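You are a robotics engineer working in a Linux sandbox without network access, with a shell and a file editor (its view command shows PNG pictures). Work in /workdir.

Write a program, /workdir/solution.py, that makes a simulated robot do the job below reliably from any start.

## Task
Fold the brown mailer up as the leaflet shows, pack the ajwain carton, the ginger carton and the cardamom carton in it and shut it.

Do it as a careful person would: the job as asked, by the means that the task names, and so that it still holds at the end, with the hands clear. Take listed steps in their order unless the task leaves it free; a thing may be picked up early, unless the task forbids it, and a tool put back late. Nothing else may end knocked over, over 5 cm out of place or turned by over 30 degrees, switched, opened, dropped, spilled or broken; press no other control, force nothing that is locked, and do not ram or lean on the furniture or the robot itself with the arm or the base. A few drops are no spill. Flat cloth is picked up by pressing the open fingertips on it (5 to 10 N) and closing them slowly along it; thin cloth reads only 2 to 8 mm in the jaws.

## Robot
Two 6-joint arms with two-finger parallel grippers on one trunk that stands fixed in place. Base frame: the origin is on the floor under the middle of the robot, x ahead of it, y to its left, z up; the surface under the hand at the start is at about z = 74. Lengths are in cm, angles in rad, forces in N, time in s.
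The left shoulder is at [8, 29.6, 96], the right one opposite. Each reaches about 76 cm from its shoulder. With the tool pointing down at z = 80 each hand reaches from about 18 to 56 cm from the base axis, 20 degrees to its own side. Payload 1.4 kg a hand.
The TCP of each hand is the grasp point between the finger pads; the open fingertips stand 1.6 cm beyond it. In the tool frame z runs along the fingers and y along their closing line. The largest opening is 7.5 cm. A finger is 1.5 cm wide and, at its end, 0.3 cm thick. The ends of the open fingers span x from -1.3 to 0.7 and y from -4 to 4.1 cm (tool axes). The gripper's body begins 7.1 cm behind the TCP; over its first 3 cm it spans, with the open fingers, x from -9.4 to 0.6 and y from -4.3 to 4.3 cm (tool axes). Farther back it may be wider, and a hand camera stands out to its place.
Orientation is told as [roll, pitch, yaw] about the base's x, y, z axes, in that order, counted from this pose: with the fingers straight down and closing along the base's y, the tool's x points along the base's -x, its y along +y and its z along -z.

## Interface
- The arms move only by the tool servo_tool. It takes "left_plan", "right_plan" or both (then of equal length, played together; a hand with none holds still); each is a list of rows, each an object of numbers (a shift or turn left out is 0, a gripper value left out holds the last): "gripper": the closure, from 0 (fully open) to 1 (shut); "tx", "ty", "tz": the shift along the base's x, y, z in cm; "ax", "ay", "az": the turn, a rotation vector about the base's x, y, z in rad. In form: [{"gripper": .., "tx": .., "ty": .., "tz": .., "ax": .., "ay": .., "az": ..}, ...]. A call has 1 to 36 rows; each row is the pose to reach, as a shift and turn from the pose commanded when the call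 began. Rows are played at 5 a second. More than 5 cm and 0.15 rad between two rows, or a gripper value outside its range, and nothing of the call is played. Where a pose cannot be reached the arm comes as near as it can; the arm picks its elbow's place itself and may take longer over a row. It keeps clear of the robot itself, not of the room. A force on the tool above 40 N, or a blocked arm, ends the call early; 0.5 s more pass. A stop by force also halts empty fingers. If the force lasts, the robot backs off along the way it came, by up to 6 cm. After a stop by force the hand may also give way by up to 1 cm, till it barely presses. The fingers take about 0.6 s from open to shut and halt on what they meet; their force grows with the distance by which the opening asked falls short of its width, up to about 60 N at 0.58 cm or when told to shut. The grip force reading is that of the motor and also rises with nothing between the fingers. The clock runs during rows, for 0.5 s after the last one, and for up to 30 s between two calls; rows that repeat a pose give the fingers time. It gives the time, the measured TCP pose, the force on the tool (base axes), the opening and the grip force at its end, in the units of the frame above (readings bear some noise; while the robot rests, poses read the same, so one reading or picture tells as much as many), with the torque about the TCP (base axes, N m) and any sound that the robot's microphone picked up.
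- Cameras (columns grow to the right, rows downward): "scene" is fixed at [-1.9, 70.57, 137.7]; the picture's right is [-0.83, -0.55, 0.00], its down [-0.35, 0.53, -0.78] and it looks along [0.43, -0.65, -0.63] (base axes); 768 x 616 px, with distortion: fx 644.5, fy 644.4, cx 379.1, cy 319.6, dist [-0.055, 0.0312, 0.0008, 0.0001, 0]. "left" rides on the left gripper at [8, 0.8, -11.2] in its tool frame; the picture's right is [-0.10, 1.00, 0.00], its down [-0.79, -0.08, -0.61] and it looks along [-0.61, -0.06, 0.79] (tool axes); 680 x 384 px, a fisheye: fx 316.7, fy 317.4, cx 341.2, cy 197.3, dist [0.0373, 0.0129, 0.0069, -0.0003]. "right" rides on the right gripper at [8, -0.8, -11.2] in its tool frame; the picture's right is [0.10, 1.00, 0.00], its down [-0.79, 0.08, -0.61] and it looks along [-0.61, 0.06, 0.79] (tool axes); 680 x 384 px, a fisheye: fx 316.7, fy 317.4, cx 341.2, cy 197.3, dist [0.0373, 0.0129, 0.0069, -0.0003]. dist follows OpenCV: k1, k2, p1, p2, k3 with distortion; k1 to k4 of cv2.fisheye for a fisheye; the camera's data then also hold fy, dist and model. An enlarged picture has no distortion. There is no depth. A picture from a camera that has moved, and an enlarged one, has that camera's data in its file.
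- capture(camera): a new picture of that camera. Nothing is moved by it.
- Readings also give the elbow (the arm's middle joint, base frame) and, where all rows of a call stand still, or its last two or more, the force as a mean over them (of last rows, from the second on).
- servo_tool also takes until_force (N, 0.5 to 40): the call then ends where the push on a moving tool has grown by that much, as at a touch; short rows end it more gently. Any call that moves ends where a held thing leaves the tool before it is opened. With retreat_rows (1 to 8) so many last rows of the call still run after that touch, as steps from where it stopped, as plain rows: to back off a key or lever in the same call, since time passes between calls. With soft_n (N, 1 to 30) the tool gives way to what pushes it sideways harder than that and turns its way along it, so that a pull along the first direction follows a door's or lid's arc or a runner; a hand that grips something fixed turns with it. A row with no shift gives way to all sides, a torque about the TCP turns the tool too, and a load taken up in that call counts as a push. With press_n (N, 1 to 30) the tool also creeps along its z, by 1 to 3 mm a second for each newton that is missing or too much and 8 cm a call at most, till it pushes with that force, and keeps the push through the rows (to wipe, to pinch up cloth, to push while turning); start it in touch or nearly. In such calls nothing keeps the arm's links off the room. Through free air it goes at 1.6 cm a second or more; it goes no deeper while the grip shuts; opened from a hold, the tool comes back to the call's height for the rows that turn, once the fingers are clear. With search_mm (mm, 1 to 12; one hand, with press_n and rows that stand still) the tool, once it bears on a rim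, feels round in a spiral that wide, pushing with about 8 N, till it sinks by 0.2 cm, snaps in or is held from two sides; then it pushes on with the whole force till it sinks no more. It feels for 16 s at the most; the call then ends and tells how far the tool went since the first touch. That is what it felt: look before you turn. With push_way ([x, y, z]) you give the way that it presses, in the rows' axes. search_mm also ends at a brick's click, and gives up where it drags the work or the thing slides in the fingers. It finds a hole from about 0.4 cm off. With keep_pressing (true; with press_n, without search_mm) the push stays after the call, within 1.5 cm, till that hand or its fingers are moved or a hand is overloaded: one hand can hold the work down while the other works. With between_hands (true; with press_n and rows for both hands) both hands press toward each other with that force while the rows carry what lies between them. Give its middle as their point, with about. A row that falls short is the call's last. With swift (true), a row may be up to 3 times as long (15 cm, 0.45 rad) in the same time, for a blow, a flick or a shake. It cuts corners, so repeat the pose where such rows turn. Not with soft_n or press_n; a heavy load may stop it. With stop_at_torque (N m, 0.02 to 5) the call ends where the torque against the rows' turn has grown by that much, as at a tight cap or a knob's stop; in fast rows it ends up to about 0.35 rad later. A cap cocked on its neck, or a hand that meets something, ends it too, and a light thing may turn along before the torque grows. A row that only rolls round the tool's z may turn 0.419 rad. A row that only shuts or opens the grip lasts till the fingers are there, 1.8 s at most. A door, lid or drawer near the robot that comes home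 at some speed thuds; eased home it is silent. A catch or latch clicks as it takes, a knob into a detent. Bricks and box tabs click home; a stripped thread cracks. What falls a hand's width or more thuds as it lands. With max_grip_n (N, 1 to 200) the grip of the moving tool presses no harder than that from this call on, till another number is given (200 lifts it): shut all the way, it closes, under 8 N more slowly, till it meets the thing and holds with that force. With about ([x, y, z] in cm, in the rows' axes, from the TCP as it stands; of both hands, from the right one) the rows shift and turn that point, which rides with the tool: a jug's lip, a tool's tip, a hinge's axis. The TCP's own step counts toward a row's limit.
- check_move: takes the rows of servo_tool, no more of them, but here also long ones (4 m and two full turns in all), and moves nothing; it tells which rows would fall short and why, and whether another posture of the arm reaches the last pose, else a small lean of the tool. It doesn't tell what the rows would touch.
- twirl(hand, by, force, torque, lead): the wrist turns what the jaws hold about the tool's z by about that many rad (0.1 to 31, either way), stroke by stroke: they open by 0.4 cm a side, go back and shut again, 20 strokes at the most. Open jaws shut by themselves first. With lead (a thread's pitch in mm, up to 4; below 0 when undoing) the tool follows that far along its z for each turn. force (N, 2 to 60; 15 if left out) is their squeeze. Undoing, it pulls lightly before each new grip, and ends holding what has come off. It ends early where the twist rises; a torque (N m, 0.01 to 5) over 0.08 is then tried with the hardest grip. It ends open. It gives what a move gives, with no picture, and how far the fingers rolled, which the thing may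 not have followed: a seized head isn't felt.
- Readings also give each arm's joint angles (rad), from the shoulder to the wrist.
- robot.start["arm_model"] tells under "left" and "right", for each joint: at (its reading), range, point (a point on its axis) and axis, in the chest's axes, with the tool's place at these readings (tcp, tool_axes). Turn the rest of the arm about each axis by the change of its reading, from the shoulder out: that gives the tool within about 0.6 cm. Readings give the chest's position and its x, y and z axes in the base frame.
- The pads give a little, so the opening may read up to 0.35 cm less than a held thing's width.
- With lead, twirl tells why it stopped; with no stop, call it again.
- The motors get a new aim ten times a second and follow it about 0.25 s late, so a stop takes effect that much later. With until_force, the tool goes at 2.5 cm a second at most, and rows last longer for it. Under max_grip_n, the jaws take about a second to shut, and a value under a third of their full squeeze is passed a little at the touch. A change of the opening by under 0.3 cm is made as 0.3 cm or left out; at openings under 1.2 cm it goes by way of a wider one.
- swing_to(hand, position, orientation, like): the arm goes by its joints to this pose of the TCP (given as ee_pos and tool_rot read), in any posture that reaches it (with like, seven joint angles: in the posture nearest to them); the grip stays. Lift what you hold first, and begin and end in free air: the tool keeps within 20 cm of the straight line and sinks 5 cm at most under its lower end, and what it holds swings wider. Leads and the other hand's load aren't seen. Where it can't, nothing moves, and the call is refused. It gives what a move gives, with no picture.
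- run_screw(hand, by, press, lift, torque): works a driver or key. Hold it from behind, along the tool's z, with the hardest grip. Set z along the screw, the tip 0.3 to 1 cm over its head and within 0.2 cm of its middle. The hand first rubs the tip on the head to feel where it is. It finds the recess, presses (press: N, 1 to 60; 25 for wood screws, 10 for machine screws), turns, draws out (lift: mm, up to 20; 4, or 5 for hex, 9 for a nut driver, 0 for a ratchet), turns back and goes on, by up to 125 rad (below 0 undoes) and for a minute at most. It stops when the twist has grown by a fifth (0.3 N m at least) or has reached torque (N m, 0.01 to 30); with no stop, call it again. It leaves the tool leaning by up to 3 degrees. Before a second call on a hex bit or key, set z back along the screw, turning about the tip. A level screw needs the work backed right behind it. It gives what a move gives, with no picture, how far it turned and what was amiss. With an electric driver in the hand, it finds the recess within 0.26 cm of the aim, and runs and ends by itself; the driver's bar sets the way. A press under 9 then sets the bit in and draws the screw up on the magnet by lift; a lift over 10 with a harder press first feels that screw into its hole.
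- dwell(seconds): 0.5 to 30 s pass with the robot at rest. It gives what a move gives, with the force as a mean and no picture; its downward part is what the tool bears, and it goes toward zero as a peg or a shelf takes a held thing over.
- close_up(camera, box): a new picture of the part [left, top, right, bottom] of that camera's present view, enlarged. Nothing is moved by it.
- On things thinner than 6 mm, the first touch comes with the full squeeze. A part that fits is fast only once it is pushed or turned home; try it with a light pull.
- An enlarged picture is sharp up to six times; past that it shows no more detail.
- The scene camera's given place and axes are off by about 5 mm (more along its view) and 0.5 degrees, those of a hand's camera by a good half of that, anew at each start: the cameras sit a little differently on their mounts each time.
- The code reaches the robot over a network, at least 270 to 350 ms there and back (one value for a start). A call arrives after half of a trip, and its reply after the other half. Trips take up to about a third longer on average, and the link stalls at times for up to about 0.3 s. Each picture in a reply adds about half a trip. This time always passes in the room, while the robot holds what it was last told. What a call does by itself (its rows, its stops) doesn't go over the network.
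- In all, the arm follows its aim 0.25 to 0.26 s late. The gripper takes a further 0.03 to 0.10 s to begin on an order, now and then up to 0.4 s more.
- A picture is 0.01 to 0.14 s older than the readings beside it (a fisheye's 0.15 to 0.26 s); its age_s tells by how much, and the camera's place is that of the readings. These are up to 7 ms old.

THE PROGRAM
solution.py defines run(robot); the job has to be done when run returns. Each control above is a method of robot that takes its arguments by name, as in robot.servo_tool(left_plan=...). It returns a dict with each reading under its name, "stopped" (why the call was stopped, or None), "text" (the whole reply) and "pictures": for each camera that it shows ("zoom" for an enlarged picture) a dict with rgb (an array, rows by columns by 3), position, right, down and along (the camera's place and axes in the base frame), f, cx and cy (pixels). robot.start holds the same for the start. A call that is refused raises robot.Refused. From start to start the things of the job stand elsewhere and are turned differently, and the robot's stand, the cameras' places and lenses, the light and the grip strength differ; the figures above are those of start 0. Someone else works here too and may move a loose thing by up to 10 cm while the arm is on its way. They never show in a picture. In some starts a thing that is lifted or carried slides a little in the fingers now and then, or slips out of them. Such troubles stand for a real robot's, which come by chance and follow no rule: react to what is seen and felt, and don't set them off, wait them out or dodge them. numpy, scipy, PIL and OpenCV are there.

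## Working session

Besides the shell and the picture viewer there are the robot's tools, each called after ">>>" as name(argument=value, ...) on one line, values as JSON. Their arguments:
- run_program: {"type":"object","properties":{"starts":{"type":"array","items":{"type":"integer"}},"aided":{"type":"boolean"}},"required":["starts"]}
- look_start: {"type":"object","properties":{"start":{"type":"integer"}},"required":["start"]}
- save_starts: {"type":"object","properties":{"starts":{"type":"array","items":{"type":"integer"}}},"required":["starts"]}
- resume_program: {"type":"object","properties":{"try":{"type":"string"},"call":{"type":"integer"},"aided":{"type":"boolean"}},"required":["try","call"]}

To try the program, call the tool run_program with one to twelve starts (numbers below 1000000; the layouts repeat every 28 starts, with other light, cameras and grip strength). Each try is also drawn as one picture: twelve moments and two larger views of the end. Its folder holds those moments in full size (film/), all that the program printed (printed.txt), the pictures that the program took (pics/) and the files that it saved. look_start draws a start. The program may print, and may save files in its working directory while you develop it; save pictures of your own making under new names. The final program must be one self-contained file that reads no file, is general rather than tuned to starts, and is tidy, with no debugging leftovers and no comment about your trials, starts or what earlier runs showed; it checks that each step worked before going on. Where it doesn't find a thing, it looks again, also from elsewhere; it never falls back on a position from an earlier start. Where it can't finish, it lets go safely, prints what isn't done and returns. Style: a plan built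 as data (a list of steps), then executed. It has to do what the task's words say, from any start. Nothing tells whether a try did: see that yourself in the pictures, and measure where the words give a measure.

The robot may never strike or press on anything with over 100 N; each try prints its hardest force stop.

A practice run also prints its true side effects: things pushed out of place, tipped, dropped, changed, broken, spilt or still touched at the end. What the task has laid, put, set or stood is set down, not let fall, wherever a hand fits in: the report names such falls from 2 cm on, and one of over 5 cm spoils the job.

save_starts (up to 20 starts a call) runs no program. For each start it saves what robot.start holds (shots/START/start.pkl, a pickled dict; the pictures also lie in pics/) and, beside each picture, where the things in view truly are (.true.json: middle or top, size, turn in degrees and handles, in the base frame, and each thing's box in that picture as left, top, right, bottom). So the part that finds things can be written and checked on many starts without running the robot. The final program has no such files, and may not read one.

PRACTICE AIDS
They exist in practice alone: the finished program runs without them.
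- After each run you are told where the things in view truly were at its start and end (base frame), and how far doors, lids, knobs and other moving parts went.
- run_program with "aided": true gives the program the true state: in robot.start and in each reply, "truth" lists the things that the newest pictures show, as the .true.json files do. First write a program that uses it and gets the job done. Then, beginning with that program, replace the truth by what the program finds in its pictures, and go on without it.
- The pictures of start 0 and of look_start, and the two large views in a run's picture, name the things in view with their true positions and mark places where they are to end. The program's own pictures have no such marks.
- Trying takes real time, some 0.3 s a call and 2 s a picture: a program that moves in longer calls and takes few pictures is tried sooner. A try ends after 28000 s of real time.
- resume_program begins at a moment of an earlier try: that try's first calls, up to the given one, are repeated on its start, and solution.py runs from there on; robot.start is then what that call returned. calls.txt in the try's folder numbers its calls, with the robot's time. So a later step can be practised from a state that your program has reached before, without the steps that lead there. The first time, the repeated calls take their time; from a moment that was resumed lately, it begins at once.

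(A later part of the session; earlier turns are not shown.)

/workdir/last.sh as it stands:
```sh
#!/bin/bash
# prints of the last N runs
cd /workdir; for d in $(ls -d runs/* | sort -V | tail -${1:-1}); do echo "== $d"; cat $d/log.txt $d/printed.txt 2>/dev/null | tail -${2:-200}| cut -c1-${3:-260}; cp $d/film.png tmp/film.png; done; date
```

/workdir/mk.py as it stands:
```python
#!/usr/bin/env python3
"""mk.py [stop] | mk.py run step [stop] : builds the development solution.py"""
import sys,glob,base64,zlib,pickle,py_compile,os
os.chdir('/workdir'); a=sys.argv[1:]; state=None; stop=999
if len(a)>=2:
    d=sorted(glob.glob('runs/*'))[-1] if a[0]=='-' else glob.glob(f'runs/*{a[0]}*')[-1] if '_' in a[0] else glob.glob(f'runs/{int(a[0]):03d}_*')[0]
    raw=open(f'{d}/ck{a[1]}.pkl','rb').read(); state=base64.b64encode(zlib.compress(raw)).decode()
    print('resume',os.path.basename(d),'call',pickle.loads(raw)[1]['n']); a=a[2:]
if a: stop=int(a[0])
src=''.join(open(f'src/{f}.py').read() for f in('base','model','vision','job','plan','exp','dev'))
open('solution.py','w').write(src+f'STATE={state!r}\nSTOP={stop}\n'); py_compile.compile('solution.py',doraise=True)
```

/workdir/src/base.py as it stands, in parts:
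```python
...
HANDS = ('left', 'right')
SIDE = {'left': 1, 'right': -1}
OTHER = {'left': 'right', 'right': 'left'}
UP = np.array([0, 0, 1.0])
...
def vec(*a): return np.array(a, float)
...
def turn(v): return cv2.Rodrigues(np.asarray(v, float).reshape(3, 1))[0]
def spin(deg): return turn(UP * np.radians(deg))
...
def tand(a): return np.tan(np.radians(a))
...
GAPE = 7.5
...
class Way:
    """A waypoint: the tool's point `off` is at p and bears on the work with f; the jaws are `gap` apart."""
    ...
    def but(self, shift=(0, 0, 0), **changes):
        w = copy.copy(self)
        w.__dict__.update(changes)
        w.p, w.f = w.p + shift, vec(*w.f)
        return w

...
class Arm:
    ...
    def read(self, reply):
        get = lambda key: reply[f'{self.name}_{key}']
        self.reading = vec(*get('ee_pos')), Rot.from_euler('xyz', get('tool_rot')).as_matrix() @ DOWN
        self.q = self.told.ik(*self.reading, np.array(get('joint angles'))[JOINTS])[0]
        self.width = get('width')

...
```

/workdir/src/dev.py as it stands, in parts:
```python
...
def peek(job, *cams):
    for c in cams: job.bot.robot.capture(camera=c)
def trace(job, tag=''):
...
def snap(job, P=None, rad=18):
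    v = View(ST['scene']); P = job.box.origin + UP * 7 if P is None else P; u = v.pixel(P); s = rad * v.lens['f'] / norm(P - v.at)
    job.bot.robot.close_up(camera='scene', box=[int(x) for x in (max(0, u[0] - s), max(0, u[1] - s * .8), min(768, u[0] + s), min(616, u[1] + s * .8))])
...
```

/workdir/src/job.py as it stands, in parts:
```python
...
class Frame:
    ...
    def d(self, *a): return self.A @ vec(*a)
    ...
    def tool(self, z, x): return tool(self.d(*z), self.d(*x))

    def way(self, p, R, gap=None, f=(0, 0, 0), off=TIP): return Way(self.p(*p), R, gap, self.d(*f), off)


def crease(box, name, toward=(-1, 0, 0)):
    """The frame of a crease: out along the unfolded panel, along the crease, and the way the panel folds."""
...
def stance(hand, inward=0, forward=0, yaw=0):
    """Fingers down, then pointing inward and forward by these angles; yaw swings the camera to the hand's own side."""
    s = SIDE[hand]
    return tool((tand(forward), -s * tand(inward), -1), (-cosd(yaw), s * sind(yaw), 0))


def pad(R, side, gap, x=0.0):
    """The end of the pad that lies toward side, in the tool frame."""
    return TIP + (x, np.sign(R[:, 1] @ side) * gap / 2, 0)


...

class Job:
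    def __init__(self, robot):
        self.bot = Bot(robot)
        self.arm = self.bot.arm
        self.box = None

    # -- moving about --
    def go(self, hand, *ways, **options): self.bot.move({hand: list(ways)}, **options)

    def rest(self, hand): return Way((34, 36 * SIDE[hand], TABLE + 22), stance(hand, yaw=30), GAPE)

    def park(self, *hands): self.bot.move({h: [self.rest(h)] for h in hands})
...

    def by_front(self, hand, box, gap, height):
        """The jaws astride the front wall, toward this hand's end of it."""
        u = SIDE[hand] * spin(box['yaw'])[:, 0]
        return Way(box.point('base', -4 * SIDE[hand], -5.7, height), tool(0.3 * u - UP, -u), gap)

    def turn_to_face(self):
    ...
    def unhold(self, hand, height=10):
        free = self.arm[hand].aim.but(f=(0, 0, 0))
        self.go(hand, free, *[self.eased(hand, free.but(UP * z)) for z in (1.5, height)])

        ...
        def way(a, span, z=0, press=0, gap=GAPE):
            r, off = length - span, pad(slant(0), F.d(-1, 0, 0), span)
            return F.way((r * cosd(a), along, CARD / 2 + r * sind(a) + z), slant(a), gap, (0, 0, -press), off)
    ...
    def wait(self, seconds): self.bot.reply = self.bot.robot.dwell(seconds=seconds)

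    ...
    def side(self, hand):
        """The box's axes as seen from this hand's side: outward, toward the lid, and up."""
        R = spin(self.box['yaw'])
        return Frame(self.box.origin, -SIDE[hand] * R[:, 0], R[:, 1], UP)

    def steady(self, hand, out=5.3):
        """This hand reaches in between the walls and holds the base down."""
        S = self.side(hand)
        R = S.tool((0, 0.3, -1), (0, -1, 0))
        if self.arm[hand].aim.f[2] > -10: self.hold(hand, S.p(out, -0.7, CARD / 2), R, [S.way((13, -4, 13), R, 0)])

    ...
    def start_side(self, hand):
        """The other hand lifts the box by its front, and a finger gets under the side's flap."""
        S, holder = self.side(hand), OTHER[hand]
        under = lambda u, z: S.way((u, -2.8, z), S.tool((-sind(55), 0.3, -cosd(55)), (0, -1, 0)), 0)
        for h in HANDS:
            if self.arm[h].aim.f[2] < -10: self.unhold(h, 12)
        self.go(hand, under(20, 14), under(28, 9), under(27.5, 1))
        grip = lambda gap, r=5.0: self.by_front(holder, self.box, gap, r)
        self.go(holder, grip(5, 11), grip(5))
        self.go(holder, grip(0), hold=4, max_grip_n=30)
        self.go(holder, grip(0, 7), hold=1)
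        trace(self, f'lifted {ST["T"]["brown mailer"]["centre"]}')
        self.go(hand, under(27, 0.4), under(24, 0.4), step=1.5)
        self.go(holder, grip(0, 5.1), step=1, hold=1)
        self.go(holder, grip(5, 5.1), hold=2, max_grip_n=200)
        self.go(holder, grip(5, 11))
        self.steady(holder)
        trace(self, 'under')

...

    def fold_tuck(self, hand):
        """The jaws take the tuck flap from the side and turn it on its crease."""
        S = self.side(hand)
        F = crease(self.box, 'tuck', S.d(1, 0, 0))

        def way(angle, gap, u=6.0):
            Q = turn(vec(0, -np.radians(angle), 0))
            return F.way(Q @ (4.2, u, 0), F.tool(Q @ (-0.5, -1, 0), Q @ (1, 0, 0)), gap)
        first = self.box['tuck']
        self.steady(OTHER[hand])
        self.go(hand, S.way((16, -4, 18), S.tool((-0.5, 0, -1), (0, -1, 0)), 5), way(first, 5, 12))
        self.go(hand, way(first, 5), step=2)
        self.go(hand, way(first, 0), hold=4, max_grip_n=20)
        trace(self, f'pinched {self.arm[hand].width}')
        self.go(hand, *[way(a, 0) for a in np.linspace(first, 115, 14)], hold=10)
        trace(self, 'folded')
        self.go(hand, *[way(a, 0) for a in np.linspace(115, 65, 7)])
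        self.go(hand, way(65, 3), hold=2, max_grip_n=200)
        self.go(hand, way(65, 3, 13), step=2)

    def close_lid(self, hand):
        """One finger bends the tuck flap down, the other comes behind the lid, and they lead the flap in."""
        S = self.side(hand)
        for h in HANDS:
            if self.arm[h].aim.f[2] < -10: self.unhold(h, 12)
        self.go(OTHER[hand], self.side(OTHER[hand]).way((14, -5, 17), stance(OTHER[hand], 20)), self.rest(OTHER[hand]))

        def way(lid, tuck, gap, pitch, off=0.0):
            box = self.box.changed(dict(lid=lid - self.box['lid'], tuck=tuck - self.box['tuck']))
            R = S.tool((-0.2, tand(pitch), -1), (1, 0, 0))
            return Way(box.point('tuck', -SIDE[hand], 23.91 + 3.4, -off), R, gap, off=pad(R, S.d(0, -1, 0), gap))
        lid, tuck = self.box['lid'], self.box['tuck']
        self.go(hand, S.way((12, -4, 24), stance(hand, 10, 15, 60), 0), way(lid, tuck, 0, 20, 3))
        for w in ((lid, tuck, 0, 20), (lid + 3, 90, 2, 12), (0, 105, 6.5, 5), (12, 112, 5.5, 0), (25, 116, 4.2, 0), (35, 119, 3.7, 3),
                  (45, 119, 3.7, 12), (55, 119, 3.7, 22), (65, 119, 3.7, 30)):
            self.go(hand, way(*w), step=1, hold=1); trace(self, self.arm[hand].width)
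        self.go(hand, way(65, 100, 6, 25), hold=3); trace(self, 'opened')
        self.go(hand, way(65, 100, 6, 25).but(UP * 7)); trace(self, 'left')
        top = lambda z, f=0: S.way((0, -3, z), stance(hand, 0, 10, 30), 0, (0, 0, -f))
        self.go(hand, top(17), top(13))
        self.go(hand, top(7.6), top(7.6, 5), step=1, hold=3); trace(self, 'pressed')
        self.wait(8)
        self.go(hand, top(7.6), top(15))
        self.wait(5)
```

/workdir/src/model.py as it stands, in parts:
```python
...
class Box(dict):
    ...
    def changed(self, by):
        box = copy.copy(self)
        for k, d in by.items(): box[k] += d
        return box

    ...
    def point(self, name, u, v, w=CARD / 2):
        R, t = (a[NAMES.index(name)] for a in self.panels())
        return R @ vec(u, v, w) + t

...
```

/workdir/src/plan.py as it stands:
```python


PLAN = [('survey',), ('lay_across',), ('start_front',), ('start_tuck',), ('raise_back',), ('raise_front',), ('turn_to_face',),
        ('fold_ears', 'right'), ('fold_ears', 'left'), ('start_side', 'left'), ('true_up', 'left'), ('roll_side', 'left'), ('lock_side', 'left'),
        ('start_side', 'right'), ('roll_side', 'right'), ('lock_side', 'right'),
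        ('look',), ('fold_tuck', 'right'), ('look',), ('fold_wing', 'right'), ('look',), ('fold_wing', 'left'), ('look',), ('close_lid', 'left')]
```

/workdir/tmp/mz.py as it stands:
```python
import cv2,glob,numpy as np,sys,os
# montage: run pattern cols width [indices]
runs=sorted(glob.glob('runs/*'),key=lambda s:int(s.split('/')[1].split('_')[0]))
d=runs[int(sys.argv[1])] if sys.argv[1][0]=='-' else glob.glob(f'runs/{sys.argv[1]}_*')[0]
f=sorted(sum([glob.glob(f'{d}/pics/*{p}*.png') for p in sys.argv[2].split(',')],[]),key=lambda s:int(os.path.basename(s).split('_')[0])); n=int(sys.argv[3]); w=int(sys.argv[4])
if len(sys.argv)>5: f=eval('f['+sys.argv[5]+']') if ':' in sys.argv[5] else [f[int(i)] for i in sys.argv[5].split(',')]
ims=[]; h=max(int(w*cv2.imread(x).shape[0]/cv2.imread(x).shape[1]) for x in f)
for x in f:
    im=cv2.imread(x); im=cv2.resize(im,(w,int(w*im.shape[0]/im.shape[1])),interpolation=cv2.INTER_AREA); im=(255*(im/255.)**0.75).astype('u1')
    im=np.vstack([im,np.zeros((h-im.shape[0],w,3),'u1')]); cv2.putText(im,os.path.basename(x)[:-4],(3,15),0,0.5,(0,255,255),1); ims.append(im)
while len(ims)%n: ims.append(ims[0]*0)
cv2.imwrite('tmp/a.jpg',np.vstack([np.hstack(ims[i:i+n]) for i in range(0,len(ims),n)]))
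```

View /workdir/runs/078_start23/pics/248_zoom.png

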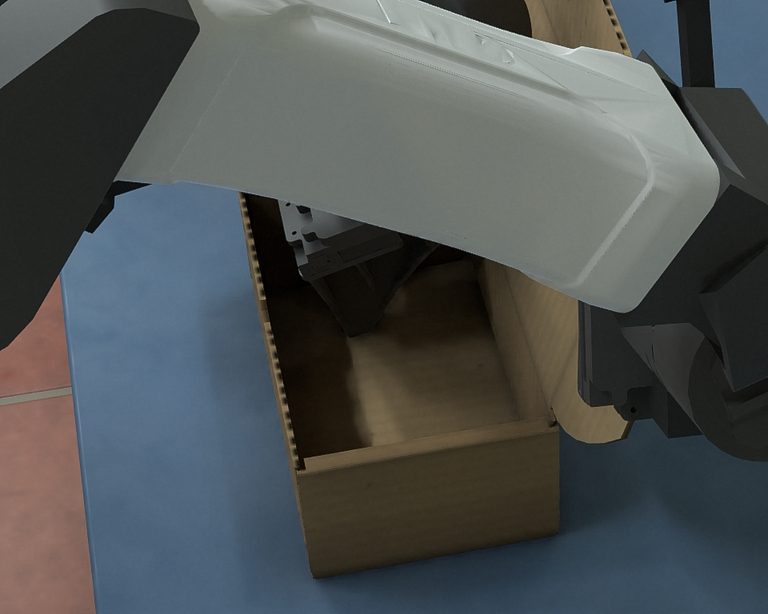

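```bash
cd /workdir; python3 - <<'E'
import re
s=open('src/job.py').read()
s=s.replace("F.tool(Q @ (-0.5, -1, 0), Q @ (1, 0, 0)), gap)","F.tool(Q @ (-0.6, -1, 0), Q @ (1, 0, 0)), gap)")
s=s.replace("""        self.go(hand, way(first, 0), hold=4, max_grip_n=20)
        trace(self, f'pinched {self.arm[hand].width}')
        self.go(hand, *[way(a, 0) for a in np.linspace(first, 115, 14)], hold=10)
        trace(self, 'folded')
        self.go(hand, *[way(a, 0) for a in np.linspace(115, 65, 7)])
        self.go(hand, way(65, 3), hold=2, max_grip_n=200)
        self.go(hand, way(65, 3, 13), step=2)
""","""        peek(self, hand)
        self.go(hand, way(first, 0.9), hold=4)
        trace(self, f'pinched {self.arm[hand].width}'); peek(self, hand)
        self.go(hand, *[way(a, 0.9) for a in np.linspace(first, 102, 14)], hold=10)
        trace(self, 'folded'); peek(self, hand)
        self.go(hand, *[way(a, 0.9) for a in np.linspace(102, 55, 7)])
        self.go(hand, way(55, 3), hold=2)
        self.go(hand, way(55, 3, 13), step=2)
""")
open('src/job.py','w').write(s)
s=open('src/plan.py').read()
s=s.replace("('look',), ('fold_tuck', 'right'), ('look',), ('fold_wing', 'right'), ('look',), ('fold_wing', 'left'), ('look',), ('close_lid', 'left')]","('look',), ('fold_wing', 'left'), ('look',), ('fold_wing', 'right'), ('look',), ('fold_tuck', 'right'), ('look',), ('close_lid', 'left')]")
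open('src/plan.py','w').write(s)
E
./mk.py 77 20
```

```text
resume 077_start23 call 220
```

>>> resume_program(try="077_start23", call=220, aided=true)

```text
start 23: the program ran to its end; ended at 575 s after 8 calls; force stops 1, the hardest at 44 N; side effects: mailer is still touched; mailer flap is still touched; picture: runs/079_start23/film.png
truly, at the start (base frame, cm): brown mailer middle [43.7, -6.1, 74.1], turned -81.0 degrees; ajwain carton middle [53.4, 18.2, 74.8], turned 136.0 degrees; brown mailer inside top [44.1, -6.0, 74.3], turned -81.0 degrees; ginger carton middle [44.7, 37.7, 74.8], turned 56.0 degrees; cardamom carton middle [42.5, -41.9, 74.8], turned -119.0 degrees; brown mailer left front ear middle [32.7, 4.3, 74.1], turned to -0.0 degrees (shut 90.0, open 0.0); brown mailer left inner wall middle [40.3, 15.1, 74.1], turned to 0.0 degrees (shut 90.0, open 0.0); brown mailer left wall top middle [40.9, 11.2, 74.1], turned to 0.0 degrees (shut 90.0, open 0.0); brown mailer left outer wall middle [41.6, 7.3, 74.1], turned to -0.0 degrees (shut 90.0, open 0.0); brown mailer front wall middle [34.6, -7.6, 74.1], turned to 0.0 degrees (shut 90.0, open 0.0); brown mailer right front ear middle [36.6, -19.4, 74.1], turned to -0.0 degrees (shut 90.0, open 0.0); brown mailer right outer wall middle [45.9, -19.4, 74.1], turned to -0.0 degrees (shut 90.0, open 0.0); brown mailer left back ear middle [50.8, 7.3, 74.1], turned to 0.0 degrees (shut 90.0, open 0.0); brown mailer right wall top middle [46.6, -23.3, 74.1], turned to 0.0 degrees (shut 90.0, open 0.0); brown mailer right inner wall middle [47.2, -27.2, 74.1], turned to 0.0 degrees (shut 90.0, open 0.0); brown mailer back wall middle [52.9, -4.6, 74.1], turned to -0.0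 degrees (shut 90.0, open 0.0)
truly, at the end (base frame, cm): brown mailer middle [41.9, 0.7, 74.1], turned -95.0 degrees; ajwain carton middle [48.8, 29.3, 74.8], turned 79.0 degrees; brown mailer inside top [42.3, 0.6, 74.3], turned -95.0 degrees; ginger carton middle [45.0, 37.1, 74.8], turned 57.0 degrees; cardamom carton middle [42.5, -41.9, 74.8], turned -119.0 degrees; brown mailer front wall middle [36.2, 1.2, 77.8], turned to 89.2 degrees (shut 90.0, open 0.0); brown mailer left front ear middle [39.7, 10.4, 77.7], turned to 89.5 degrees (shut 90.0, open 0.0); brown mailer left inner wall middle [42.8, 9.8, 77.9], turned to 90.4 degrees (shut 90.0, open 0.0); brown mailer tuck flap middle [48.1, 0.1, 94.9], turned to 45.7 degrees (shut 90.0, open 0.0); brown mailer right lid wing middle [45.3, -8.3, 87.3], turned to 92.5 degrees (shut 90.0, open 0.0); brown mailer left outer wall middle [42.8, 10.5, 77.8], turned to 89.6 degrees (shut 90.0, open 0.0); brown mailer back wall middle [47.6, 0.1, 77.8], turned to 89.0 degrees (shut 90.0, open 0.0); brown mailer left wall top middle [42.8, 10.2, 81.5], turned to 89.0 degrees (shut 90.0, open 0.0); brown mailer left back ear middle [46.0, 9.8, 77.7], turned to 89.5 degrees (shut 90.0, open 0.0); brown mailer lid middle [48.8, 0.0, 86.8], turned to -11.2 degrees (shut 90.0, open 0.0); brown mailer right front ear middle [37.9, -8.5, 77.7], turned to 89.5 degrees (shut 90.0, open 0.0)
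truly, parts that move: brown mailer left front ear turns from 90 (shut) to 0 (open) degrees: -0 at the start, -0 to 89.5 on the way, 89.5 at the end; brown mailer left inner wall turns from 90 (shut) to 0 (open) degrees: 0 at the start, 0 to 90.4 on the way, 90.4 at the end; brown mailer left wall top turns from 90 (shut) to 0 (open) degrees: 0 at the start, 0 to 89.3 on the way, 89 at the end; brown mailer left outer wall turns from 90 (shut) to 0 (open) degrees: -0 at the start, -0 to 89.6 on the way, 89.6 at the end; brown mailer front wall turns from 90 (shut) to 0 (open) degrees: 0 at the start, 0 to 89.5 on the way, 89.2 at the end; brown mailer right front ear turns from 90 (shut) to 0 (open) degrees: -0 at the start, -0 to 89.5 on the way, 89.5 at the end; brown mailer right outer wall turns from 90 (shut) to 0 (open) degrees: -0 at the start, -0 to 89.6 on the way, 89.6 at the end; brown mailer left back ear turns from 90 (shut) to 0 (open) degrees: 0 at the start, 0 to 89.5 on the way, 89.5 at the end
```

```bash
cd /workdir; ./last.sh; python3 tmp/mz.py -1 right,zoom 2 600
```

```text
== runs/079_start23
[20] look  call 220 t=556
  look {'x': 40.1, 'y': 0.6, 'yaw': -89.7}
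  end
[21] fold_tuck ['right'] call 220 t=556
  pinched 0.99 |r 6.1,9.7,20.9 e0.1,-0.3,-1.1 P3,-5,0
   TEXT the left forearm leant on something, up to 18 N
   TEXT stops so far: 1, the hardest at 44 N
STOP stopped in row 21 (left hand): the force on the tool passed its limit at 44 N (the readings are from after the stop); the commanded pose is now the me
   TEXT the left forearm leant on something, up to 4 N
   TEXT stops so far: 1, the hardest at 44 N
FAIL Trouble('a move ended early: stopped in row 21 (left hand): the force on the tool passed its limit at 44 N (the readings are from after the stop); the commanded pose is now the measured one')
  fail M-0.1,1.4 y-5 Lid=-11 Tk=46 |l -2.9,-0.7,0.4 e0.3,0,0 P-0,-0,-23 |r 6.9,7.5,20.6 e0.0,0.1,0.0 P0,-0,0
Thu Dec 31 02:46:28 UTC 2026
```

View /workdir/tmp/a.jpg

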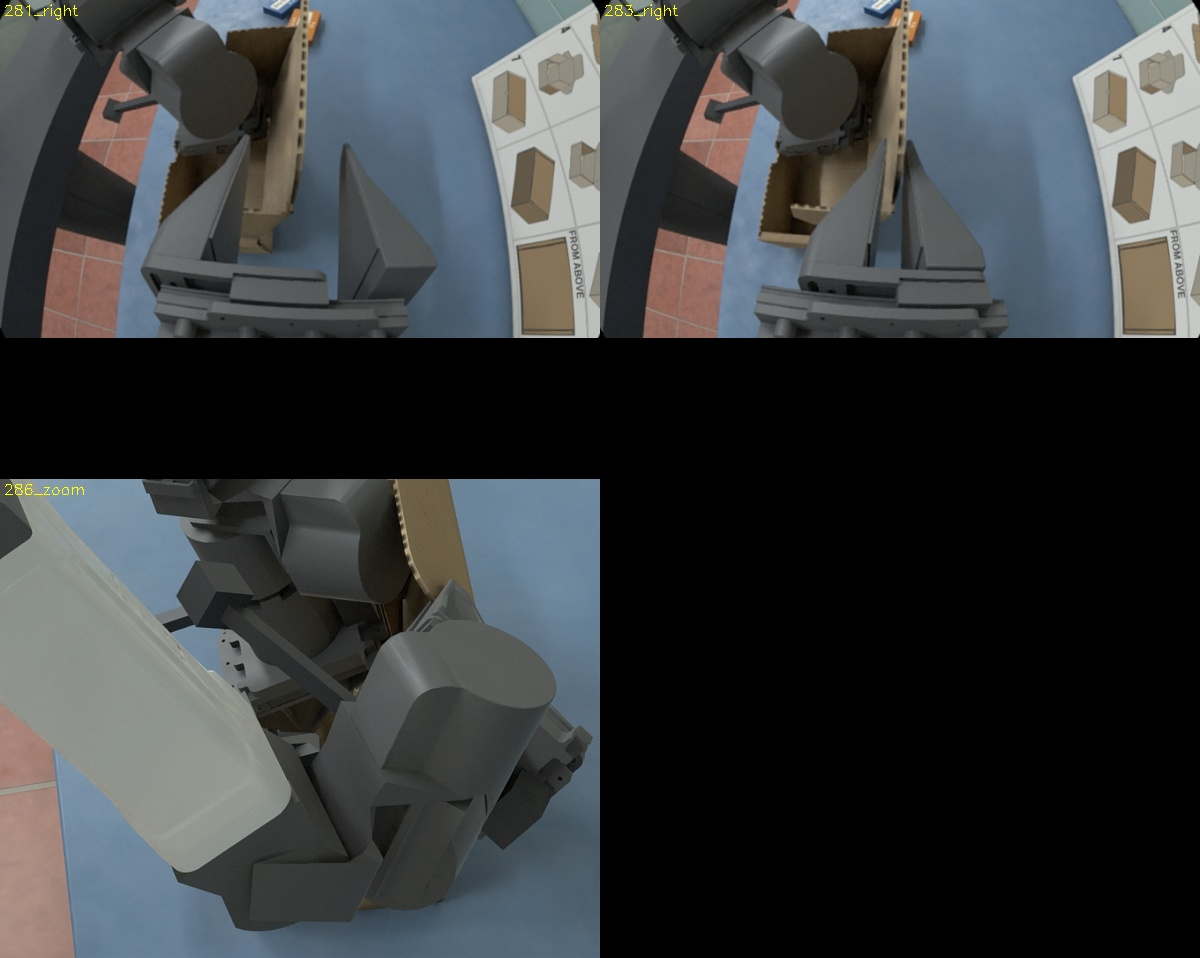

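```bash
cd /workdir; python3 - <<'E'
s=open('src/job.py').read()
s=s.replace('''    def by_front(self, hand, box, gap, height):
        """The jaws astride the front wall, toward this hand's end of it."""
        u = SIDE[hand] * spin(box['yaw'])[:, 0]
        return Way(box.point('base', -4 * SIDE[hand], -5.7, height), tool(0.3 * u - UP, -u), gap)
''','''    def by_front(self, hand, box, gap, height, lean=17):
        """The jaws astride the front wall, toward this hand's end of it."""
        u = SIDE[hand] * spin(box['yaw'])[:, 0]
        return Way(box.point('base', -4 * SIDE[hand], -5.7, height), tool(tand(lean) * u - UP, -u), gap)

    def clasp(self, hand):
        """This hand holds the box by its front wall, leaning well out of the other's way."""
        if self.clasping == hand: return
        self.let_go()
        way = lambda gap, height: self.by_front(hand, self.box, gap, height, 35)
        self.go(hand, way(4, 12).but(self.side(hand).d(6, -2, 0)), way(4, 10), way(4, 5.3))
        self.go(hand, way(0, 5.3), hold=4, max_grip_n=30)
        self.clasping = hand
        trace(self, f'clasped {self.arm[hand].width}')

    def let_go(self):
        """Whichever hand holds the box lets go of it."""
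        for hand, arm in self.arm.items():
            if arm.aim.f[2] < -10: self.unhold(hand, 12)
            elif self.clasping == hand:
                self.go(hand, arm.aim.but(gap=4), hold=2, max_grip_n=200)
                self.go(hand, arm.aim.but(UP * 5), arm.aim.but(self.side(hand).d(8, -2, 8)))
        self.clasping = None
''')
s=s.replace("class Job:\n","class Job:\n    clasping = None\n\n")
s=s.replace("""        first = self.box['tuck']
        self.steady(OTHER[hand])
""","""        first = self.box['tuck']
        self.clasp(OTHER[hand])
""")
s=s.replace("""        peek(self, hand)
        self.go(hand, way(first, 0.9), hold=4)
        trace(self, f'pinched {self.arm[hand].width}'); peek(self, hand)
""","""        self.go(hand, way(first, 0.9), hold=4)
""")
s=s.replace("""        for h in HANDS:
            if self.arm[h].aim.f[2] < -10: self.unhold(h, 12)
        self.go(OTHER[hand], self.side(OTHER[hand]).way((14, -5, 17), stance(OTHER[hand], 20)), self.rest(OTHER[hand]))
""","""        self.let_go()
        self.go(OTHER[hand], self.side(OTHER[hand]).way((18, -4, 20), stance(OTHER[hand], 30, 0, 30)), self.rest(OTHER[hand]))
""")
s=s.replace("self.go(hand, way(*w), step=1, hold=1); trace(self, self.arm[hand].width)","self.go(hand, way(*w), step=1, hold=1); trace(self, self.arm[hand].width)\n            if w[0] in (0, 45, 65): snap(self)")
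open('src/job.py','w').write(s)
E
./mk.py 77 20
```

```text
resume 077_start23 call 220
```

>>> resume_program(try="077_start23", call=220, aided=true)

```text
start 23: the program ran to its end; ended at 647 s after 39 calls; force stops 0; side effects: none; picture: runs/080_start23/film.png
truly, at the start (base frame, cm): brown mailer middle [43.7, -6.1, 74.1], turned -81.0 degrees; ajwain carton middle [53.4, 18.2, 74.8], turned 136.0 degrees; brown mailer inside top [44.1, -6.0, 74.3], turned -81.0 degrees; ginger carton middle [44.7, 37.7, 74.8], turned 56.0 degrees; cardamom carton middle [42.5, -41.9, 74.8], turned -119.0 degrees; brown mailer left front ear middle [32.7, 4.3, 74.1], turned to -0.0 degrees (shut 90.0, open 0.0); brown mailer left inner wall middle [40.3, 15.1, 74.1], turned to 0.0 degrees (shut 90.0, open 0.0); brown mailer left wall top middle [40.9, 11.2, 74.1], turned to 0.0 degrees (shut 90.0, open 0.0); brown mailer left outer wall middle [41.6, 7.3, 74.1], turned to -0.0 degrees (shut 90.0, open 0.0); brown mailer front wall middle [34.6, -7.6, 74.1], turned to 0.0 degrees (shut 90.0, open 0.0); brown mailer right front ear middle [36.6, -19.4, 74.1], turned to -0.0 degrees (shut 90.0, open 0.0); brown mailer right outer wall middle [45.9, -19.4, 74.1], turned to -0.0 degrees (shut 90.0, open 0.0); brown mailer left back ear middle [50.8, 7.3, 74.1], turned to 0.0 degrees (shut 90.0, open 0.0); brown mailer right wall top middle [46.6, -23.3, 74.1], turned to 0.0 degrees (shut 90.0, open 0.0); brown mailer right inner wall middle [47.2, -27.2, 74.1], turned to 0.0 degrees (shut 90.0, open 0.0); brown mailer back wall middle [52.9, -4.6, 74.1], turned to -0.0 degrees (shut 90.0, open 0.0)
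truly, at the end (base frame, cm): brown mailer middle [40.7, 0.7, 74.1], turned -90.0 degrees; ajwain carton middle [48.8, 29.3, 74.8], turned 79.0 degrees; brown mailer inside top [41.1, 0.7, 74.3], turned -90.0 degrees; ginger carton middle [45.0, 37.1, 74.8], turned 57.0 degrees; cardamom carton middle [42.5, -41.9, 74.8], turned -119.0 degrees; brown mailer lid middle [47.9, 0.7, 86.7], turned to -17.4 degrees (shut 90.0, open 0.0); brown mailer tuck flap middle [48.2, 0.7, 94.9], turned to 41.1 degrees (shut 90.0, open 0.0); brown mailer left lid wing middle [45.3, 9.2, 87.5], turned to 93.3 degrees (shut 90.0, open 0.0); brown mailer right lid wing middle [45.3, -7.9, 87.5], turned to 92.5 degrees (shut 90.0, open 0.0); brown mailer front wall middle [35.0, 0.7, 77.8], turned to 89.4 degrees (shut 90.0, open 0.0); brown mailer left wall top middle [40.7, 10.2, 81.5], turned to 89.0 degrees (shut 90.0, open 0.0); brown mailer right wall top middle [40.7, -8.8, 81.5], turned to 89.6 degrees (shut 90.0, open 0.0); brown mailer back wall middle [46.3, 0.7, 77.8], turned to 90.1 degrees (shut 90.0, open 0.0); brown mailer left front ear middle [37.5, 10.2, 77.7], turned to 89.5 degrees (shut 90.0, open 0.0); brown mailer left inner wall middle [40.7, 9.8, 77.9], turned to 90.4 degrees (shut 90.0, open 0.0); brown mailer right inner wall middle [40.7, -8.4, 77.9], turned to 89.8 degrees (shut 90.0, open 0.0)
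truly, parts that move: brown mailer left front ear turns from 90 (shut) to 0 (open) degrees: -0 at the start, -0 to 89.5 on the way, 89.5 at the end; brown mailer left inner wall turns from 90 (shut) to 0 (open) degrees: 0 at the start, 0 to 90.4 on the way, 90.4 at the end; brown mailer left wall top turns from 90 (shut) to 0 (open) degrees: 0 at the start, 0 to 89.1 on the way, 89 at the end; brown mailer left outer wall turns from 90 (shut) to 0 (open) degrees: -0 at the start, -0 to 89.6 on the way, 89.6 at the end; brown mailer front wall turns from 90 (shut) to 0 (open) degrees: 0 at the start, 0 to 89.6 on the way, 89.4 at the end; brown mailer right front ear turns from 90 (shut) to 0 (open) degrees: -0 at the start, -0 to -0 on the way, -0 at the end; brown mailer right outer wall turns from 90 (shut) to 0 (open) degrees: -0 at the start, -0 to 89.6 on the way, 89.6 at the end; brown mailer left back ear turns from 90 (shut) to 0 (open) degrees: 0 at the start, 0 to 0 on the way, 0 at the end
```

```bash
cd /workdir; ./last.sh; python3 tmp/mz.py -1 right,zoom 3 480
```

```text
== runs/080_start23
[20] look  call 220 t=556
  look {'x': 40.1, 'y': 0.6, 'yaw': -89.7}
  end
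[21] fold_tuck ['right'] call 220 t=556
  clasped 0.26 M0.0,-0.1 y0 |l -4.0,-5.9,4.9 e0,-0.2,-0.4 P-2,-1,6 w0.26
STOP stopped in row 1 (right hand): the held thing left the tool; the commanded pose is now the measured one
  folded M-0.1,0.1 y1 B=90 Lid=-10 Tk=80 |l -4.1,-5.7,4.9 e0,0,0.0 P0,-0,-0 w0.26 |r 6.0,5.5,19.3 e0,0.2,1.0 P-1,1,-2
STOP stopped in row 2 (right hand): the held thing left the tool; the commanded pose is now the measured one
STOP stopped in row 3 (right hand): the held thing left the tool; the commanded pose is now the measured one
  end M-0.1,0.1 y0 Lid=-15 Tk=42 |r 13.0,7.1,20.9 e0.0,0.1,-0.3 P-0,-0,0
[22] look  call 235 t=594
  look {'x': 40.2, 'y': 0.7, 'yaw': -89.7}
  end M0.0,0.0 y0
[23] close_lid ['left'] call 235 t=594
  0.0 M0,0.1 y0 tilt3 Lid=-16 |l -1.0,6.9,20.9 e0,-0.1,-0.3 P-0,-0,1 |r 36.7,-6.2,22.0 e0.1,0.1,0.0 P-0,0,-1
  2.01 Tk=41 |l -1.0,4.5,19.0 e0.0,0,0.0 P0,1,-1
  6.53 M0,0.2 y0 tilt10 |l -1.0,2.3,17.7 e0.0,0.0,0.1 P0,0,-1
  5.54 M0,0.1 y0 tilt6 |l -1.1,0.4,16.0 e-0.1,0,-0.4 P-0,-0,1
  4.22 M0,0.1 y0 Lid=-17 |l -1.1,-1.2,14.4 e-0.1,0.0,-0.5 P-0,-0,1
  3.63 |l -0.9,-2.3,13.0 e0.1,0,-0.4 P-0,-0,1
  3.63 |l -0.8,-3.2,11.6 e0.2,0,-0.3 P-0,0,1
  3.63 |l -0.9,-3.9,10.0 e0.1,-0.1,-0.4 P-0,-0,1
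  3.63 |l -0.9,-4.3,8.5 e0.1,-0.1,-0.2 P0,1,-0
  opened |l -0.8,-5.2,9.1 e0.2,0.1,0.3 P0,1,-2
  left |l -1.1,-5.2,15.8 e-0.1,0.1,0 P0,-0,0
  pressed |l -0.7,-3.7,5.8 e-0.7,-0.7,-1.8 P0,-0,1
  end |l -0.1,-3.0,14.8 e-0.1,0,-0.2 P0,0,1
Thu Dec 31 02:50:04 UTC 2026
```

View /workdir/tmp/a.jpg

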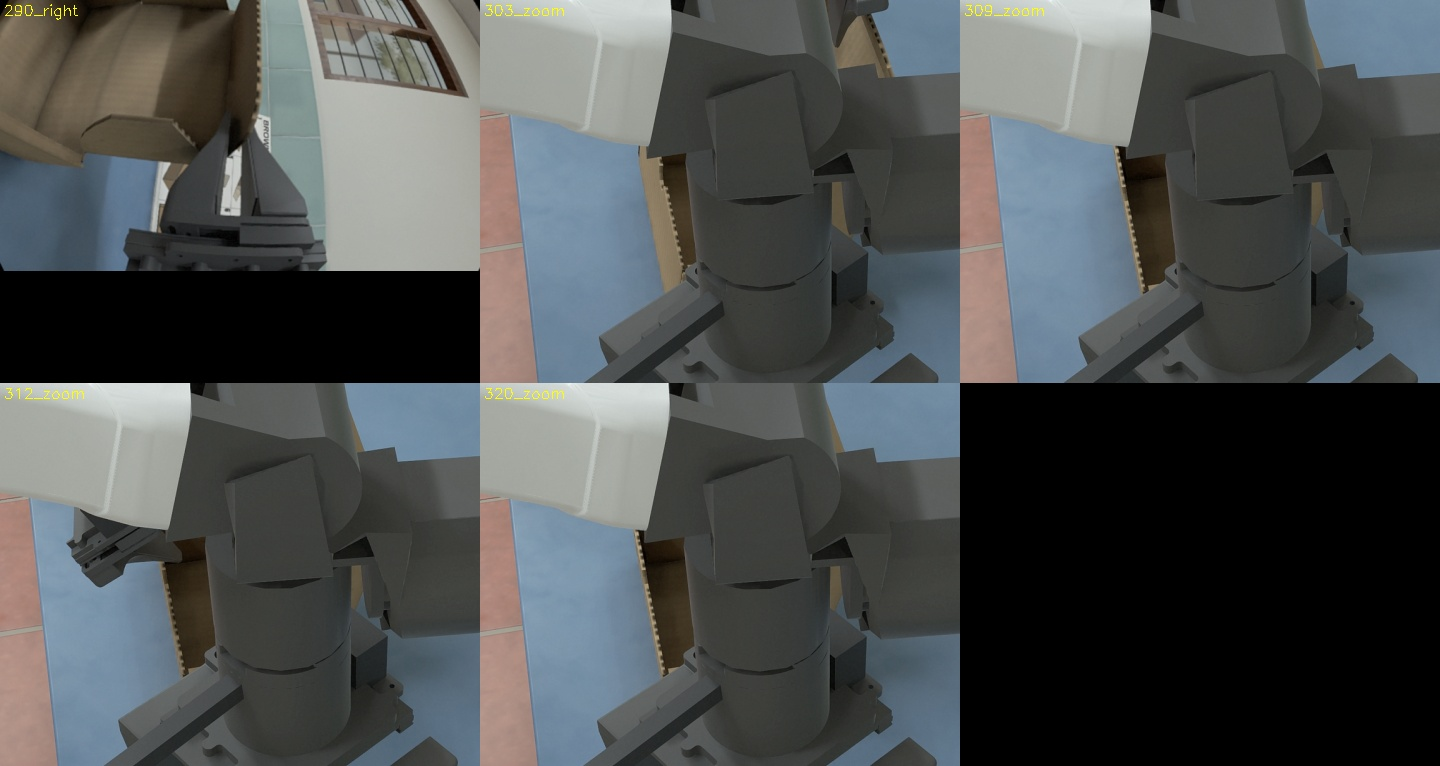

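```bash
cd /workdir; python3 - <<'E'
s=open('src/job.py').read()
i=s.index("    def fold_tuck(self, hand):")
s=s[:i]+'''    def fold_tuck(self, hand):
        """The jaws take the tuck flap from the side and turn it on its crease."""
        S = self.side(hand)
        F = crease(self.box, 'tuck', S.d(1, 0, 0))

        def way(angle, gap, u=6.0, push=0):
            Q = turn(vec(0, -np.radians(angle), 0))
            return F.way(Q @ (4.2, u, 0), F.tool(Q @ (-0.6, -1, 0), Q @ (1, 0, 0)), gap, Q @ (0, 0, push))
        first = self.box['tuck']
        self.clasp(OTHER[hand])
        self.go(hand, S.way((16, -4, 18), S.tool((-0.5, 0, -1), (0, -1, 0)), 5), way(first, 5, 12).but(UP))
        self.go(hand, way(first, 5).but(UP), step=2)
        self.go(hand, way(first, 0).but(UP), hold=4, max_grip_n=15)
        self.go(hand, *[way(a, 0, push=2) for a in np.linspace(first, 104, 14)], hold=10)
        trace(self, 'folded')
        self.go(hand, *[way(a, 0) for a in np.linspace(104, 60, 7)])
        self.go(hand, way(60, 3), hold=2, max_grip_n=200)
        self.go(hand, way(60, 3, 13), step=2)

    def side_view(self, hand):
        S = self.side(hand)
        self.go(hand, S.way((24, -6, 16), S.tool((-1, 0.35, -0.25), (0, 0, 1)), GAPE))

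    def close_lid(self, hand):
        """One finger bends the tuck flap down, the other comes behind the lid, and they lead the flap in."""
        S = self.side(hand)

        def way(lid, tuck, r, gap, pitch, off=0.0):
            box = self.box.changed(dict(lid=lid - self.box['lid'], tuck=tuck - self.box['tuck']))
            R = S.tool((-0.4, tand(pitch), -1), (1, 0, 0))
            return Way(box.point('tuck', -SIDE[hand] * 1.5, 23.91 + r, -off), R, gap, off=pad(R, S.d(0, -1, 0), gap))
        lid, tuck = self.box['lid'], self.box['tuck']
        self.go(hand, S.way((16, 2, 26), S.tool((-0.8, 0.2, -1), (0, -1, 0)), 0), way(lid, tuck, 5, 0, 0, 2).but(UP * 1.5))
        for w in ((lid, tuck, 5, 0, 0), (lid, 75, 5, 0, 0), (lid + 4, 95, 4.8, 3, 0), (-6, 110, 4.6, 6, 0), (5, 117, 4.2, 5, -5)):
            self.go(hand, way(*w), step=1, hold=1); trace(self, self.arm[hand].width)
        self.let_go(); trace(self, 'let go'); self.side_view(OTHER[hand]); peek(self, OTHER[hand])
        for w in ((18, 117, 4, 4.4, -8), (30, 117, 3.8, 4.1, -3), (42, 117, 3.8, 4, 8), (55, 117, 3.8, 4, 20), (65, 117, 3.8, 4, 30)):
            self.go(hand, way(*w), step=1, hold=1); trace(self, self.arm[hand].width); peek(self, OTHER[hand])
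        self.go(hand, way(65, 100, 3.8, 6, 25), hold=3); trace(self, 'opened')
        self.go(hand, way(65, 100, 3.8, 6, 25).but(UP * 7)); trace(self, 'left'); peek(self, OTHER[hand])
        top = lambda z, f=0: S.way((0, -3, z), stance(hand, 0, 10, 30), 0, (0, 0, -f))
        self.go(hand, top(17), top(13))
        self.go(hand, top(7.6), top(7.6, 5), step=1, hold=3); trace(self, 'pressed')
        self.wait(8)
        self.go(hand, top(7.6), top(15))
        self.wait(5); peek(self, OTHER[hand])
'''
open('src/job.py','w').write(s)
s=open('src/plan.py').read()
s=s.replace("('close_lid', 'left')","('close_lid', 'right')")
open('src/plan.py','w').write(s)
E
./mk.py 77 20
```

```text
resume 077_start23 call 220
```

>>> resume_program(try="077_start23", call=220, aided=true)

```text
start 23: the program ran to its end; ended at 591 s after 12 calls; force stops 0; side effects: mailer front is still touched; picture: runs/081_start23/film.png
truly, at the start (base frame, cm): brown mailer middle [43.7, -6.1, 74.1], turned -81.0 degrees; ajwain carton middle [53.4, 18.2, 74.8], turned 136.0 degrees; brown mailer inside top [44.1, -6.0, 74.3], turned -81.0 degrees; ginger carton middle [44.7, 37.7, 74.8], turned 56.0 degrees; cardamom carton middle [42.5, -41.9, 74.8], turned -119.0 degrees; brown mailer left front ear middle [32.7, 4.3, 74.1], turned to -0.0 degrees (shut 90.0, open 0.0); brown mailer left inner wall middle [40.3, 15.1, 74.1], turned to 0.0 degrees (shut 90.0, open 0.0); brown mailer left wall top middle [40.9, 11.2, 74.1], turned to 0.0 degrees (shut 90.0, open 0.0); brown mailer left outer wall middle [41.6, 7.3, 74.1], turned to -0.0 degrees (shut 90.0, open 0.0); brown mailer front wall middle [34.6, -7.6, 74.1], turned to 0.0 degrees (shut 90.0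, open 0.0); brown mailer right front ear middle [36.6, -19.4, 74.1], turned to -0.0 degrees (shut 90.0, open 0.0); brown mailer right outer wall middle [45.9, -19.4, 74.1], turned to -0.0 degrees (shut 90.0, open 0.0); brown mailer left back ear middle [50.8, 7.3, 74.1], turned to 0.0 degrees (shut 90.0, open 0.0); brown mailer right wall top middle [46.6, -23.3, 74.1], turned to 0.0 degrees (shut 90.0, open 0.0); brown mailer right inner wall middle [47.2, -27.2, 74.1], turned to 0.0 degrees (shut 90.0, open 0.0); brown mailer back wall middle [52.9, -4.6, 74.1], turned to -0.0 degrees (shut 90.0, open 0.0)
truly, at the end (base frame, cm): brown mailer middle [40.3, 0.6, 74.2], turned -90.0 degrees; ajwain carton middle [48.8, 29.3, 74.8], turned 79.0 degrees; brown mailer inside top [40.7, 0.6, 74.3], turned -90.0 degrees; ginger carton middle [45.0, 37.1, 74.8], turned 57.0 degrees; cardamom carton middle [42.5, -41.9, 74.8], turned -119.0 degrees; brown mailer left front ear middle [37.1, 10.2, 77.7], turned to 89.5 degrees (shut 90.0, open 0.0); brown mailer front wall middle [34.6, 0.6, 77.8], turned to 89.7 degrees (shut 90.0, open 0.0); brown mailer left wall top middle [40.3, 10.2, 81.5], turned to 89.1 degrees (shut 90.0, open 0.0); brown mailer left inner wall middle [40.3, 9.8, 77.9], turned to 90.4 degrees (shut 90.0, open 0.0); brown mailer left outer wall middle [40.3, 10.5, 77.8], turned to 89.6 degrees (shut 90.0, open 0.0); brown mailer right lid wing middle [44.6, -7.9, 87.4], turned to 92.6 degrees (shut 90.0, open 0.0); brown mailer left back ear middle [43.4, 10.2, 77.7], turned to 89.5 degrees (shut 90.0, open 0.0); brown mailer back wall middle [45.9, 0.7, 77.8], turned to 89.8 degrees (shut 90.0, open 0.0); brown mailer left lid wing middle [44.6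, 9.2, 87.4], turned to 93.3 degrees (shut 90.0, open 0.0); brown mailer tuck flap middle [46.5, 0.7, 94.6], turned to 53.4 degrees (shut 90.0, open 0.0); brown mailer lid middle [47.3, 0.7, 86.8], turned to -13.8 degrees (shut 90.0, open 0.0)
truly, parts that move: brown mailer left front ear turns from 90 (shut) to 0 (open) degrees: -0 at the start, -0 to 89.5 on the way, 89.5 at the end; brown mailer left inner wall turns from 90 (shut) to 0 (open) degrees: 0 at the start, 0 to 90.4 on the way, 90.4 at the end; brown mailer left wall top turns from 90 (shut) to 0 (open) degrees: 0 at the start, 0 to 89.1 on the way, 89.1 at the end; brown mailer left outer wall turns from 90 (shut) to 0 (open) degrees: -0 at the start, -0 to 89.6 on the way, 89.6 at the end; brown mailer front wall turns from 90 (shut) to 0 (open) degrees: 0 at the start, 0 to 89.7 on the way, 89.7 at the end; brown mailer right front ear turns from 90 (shut) to 0 (open) degrees: -0 at the start, -0 to -0 on the way, -0 at the end; brown mailer right outer wall turns from 90 (shut) to 0 (open) degrees: -0 at the start, -0 to 89.6 on the way, 89.6 at the end; brown mailer left back ear turns from 90 (shut) to 0 (open) degrees: 0 at the start, 0 to 89.5 on the way, 89.5 at the end
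```

```bash
cd /workdir; ./last.sh; python3 tmp/mz.py -1 left,zoom 3 480
```

```text
== runs/081_start23
[20] look  call 220 t=556
  look {'x': 40.1, 'y': 0.6, 'yaw': -89.7}
  end
[21] fold_tuck ['right'] call 220 t=556
  clasped 0.26 M-0.1,-0.2 y1 |l -4.2,-5.9,4.9 e-0.2,-0.2,-0.4 P-1,-1,4 w0.26
  folded M0,-0.2 y0 Lid=-10 Tk=96 |r 6.0,4.5,18.5 e0,-0.8,0.3 P-2,2,-8 raw0,1,-5 w0.26
  end Lid=-14 Tk=53 |r 13.3,6.4,20.2 e0.3,-0.4,-0.8 P0,-4,-4
[22] look  call 231 t=591
  look {'x': 39.9, 'y': 0.6, 'yaw': -89.7}
  end M0.0,0.0 y0
[23] close_lid ['right'] call 231 t=591
FAIL Trouble('the right hand cannot reach [46. -4. 99.]')
  fail
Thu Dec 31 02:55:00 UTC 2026
```

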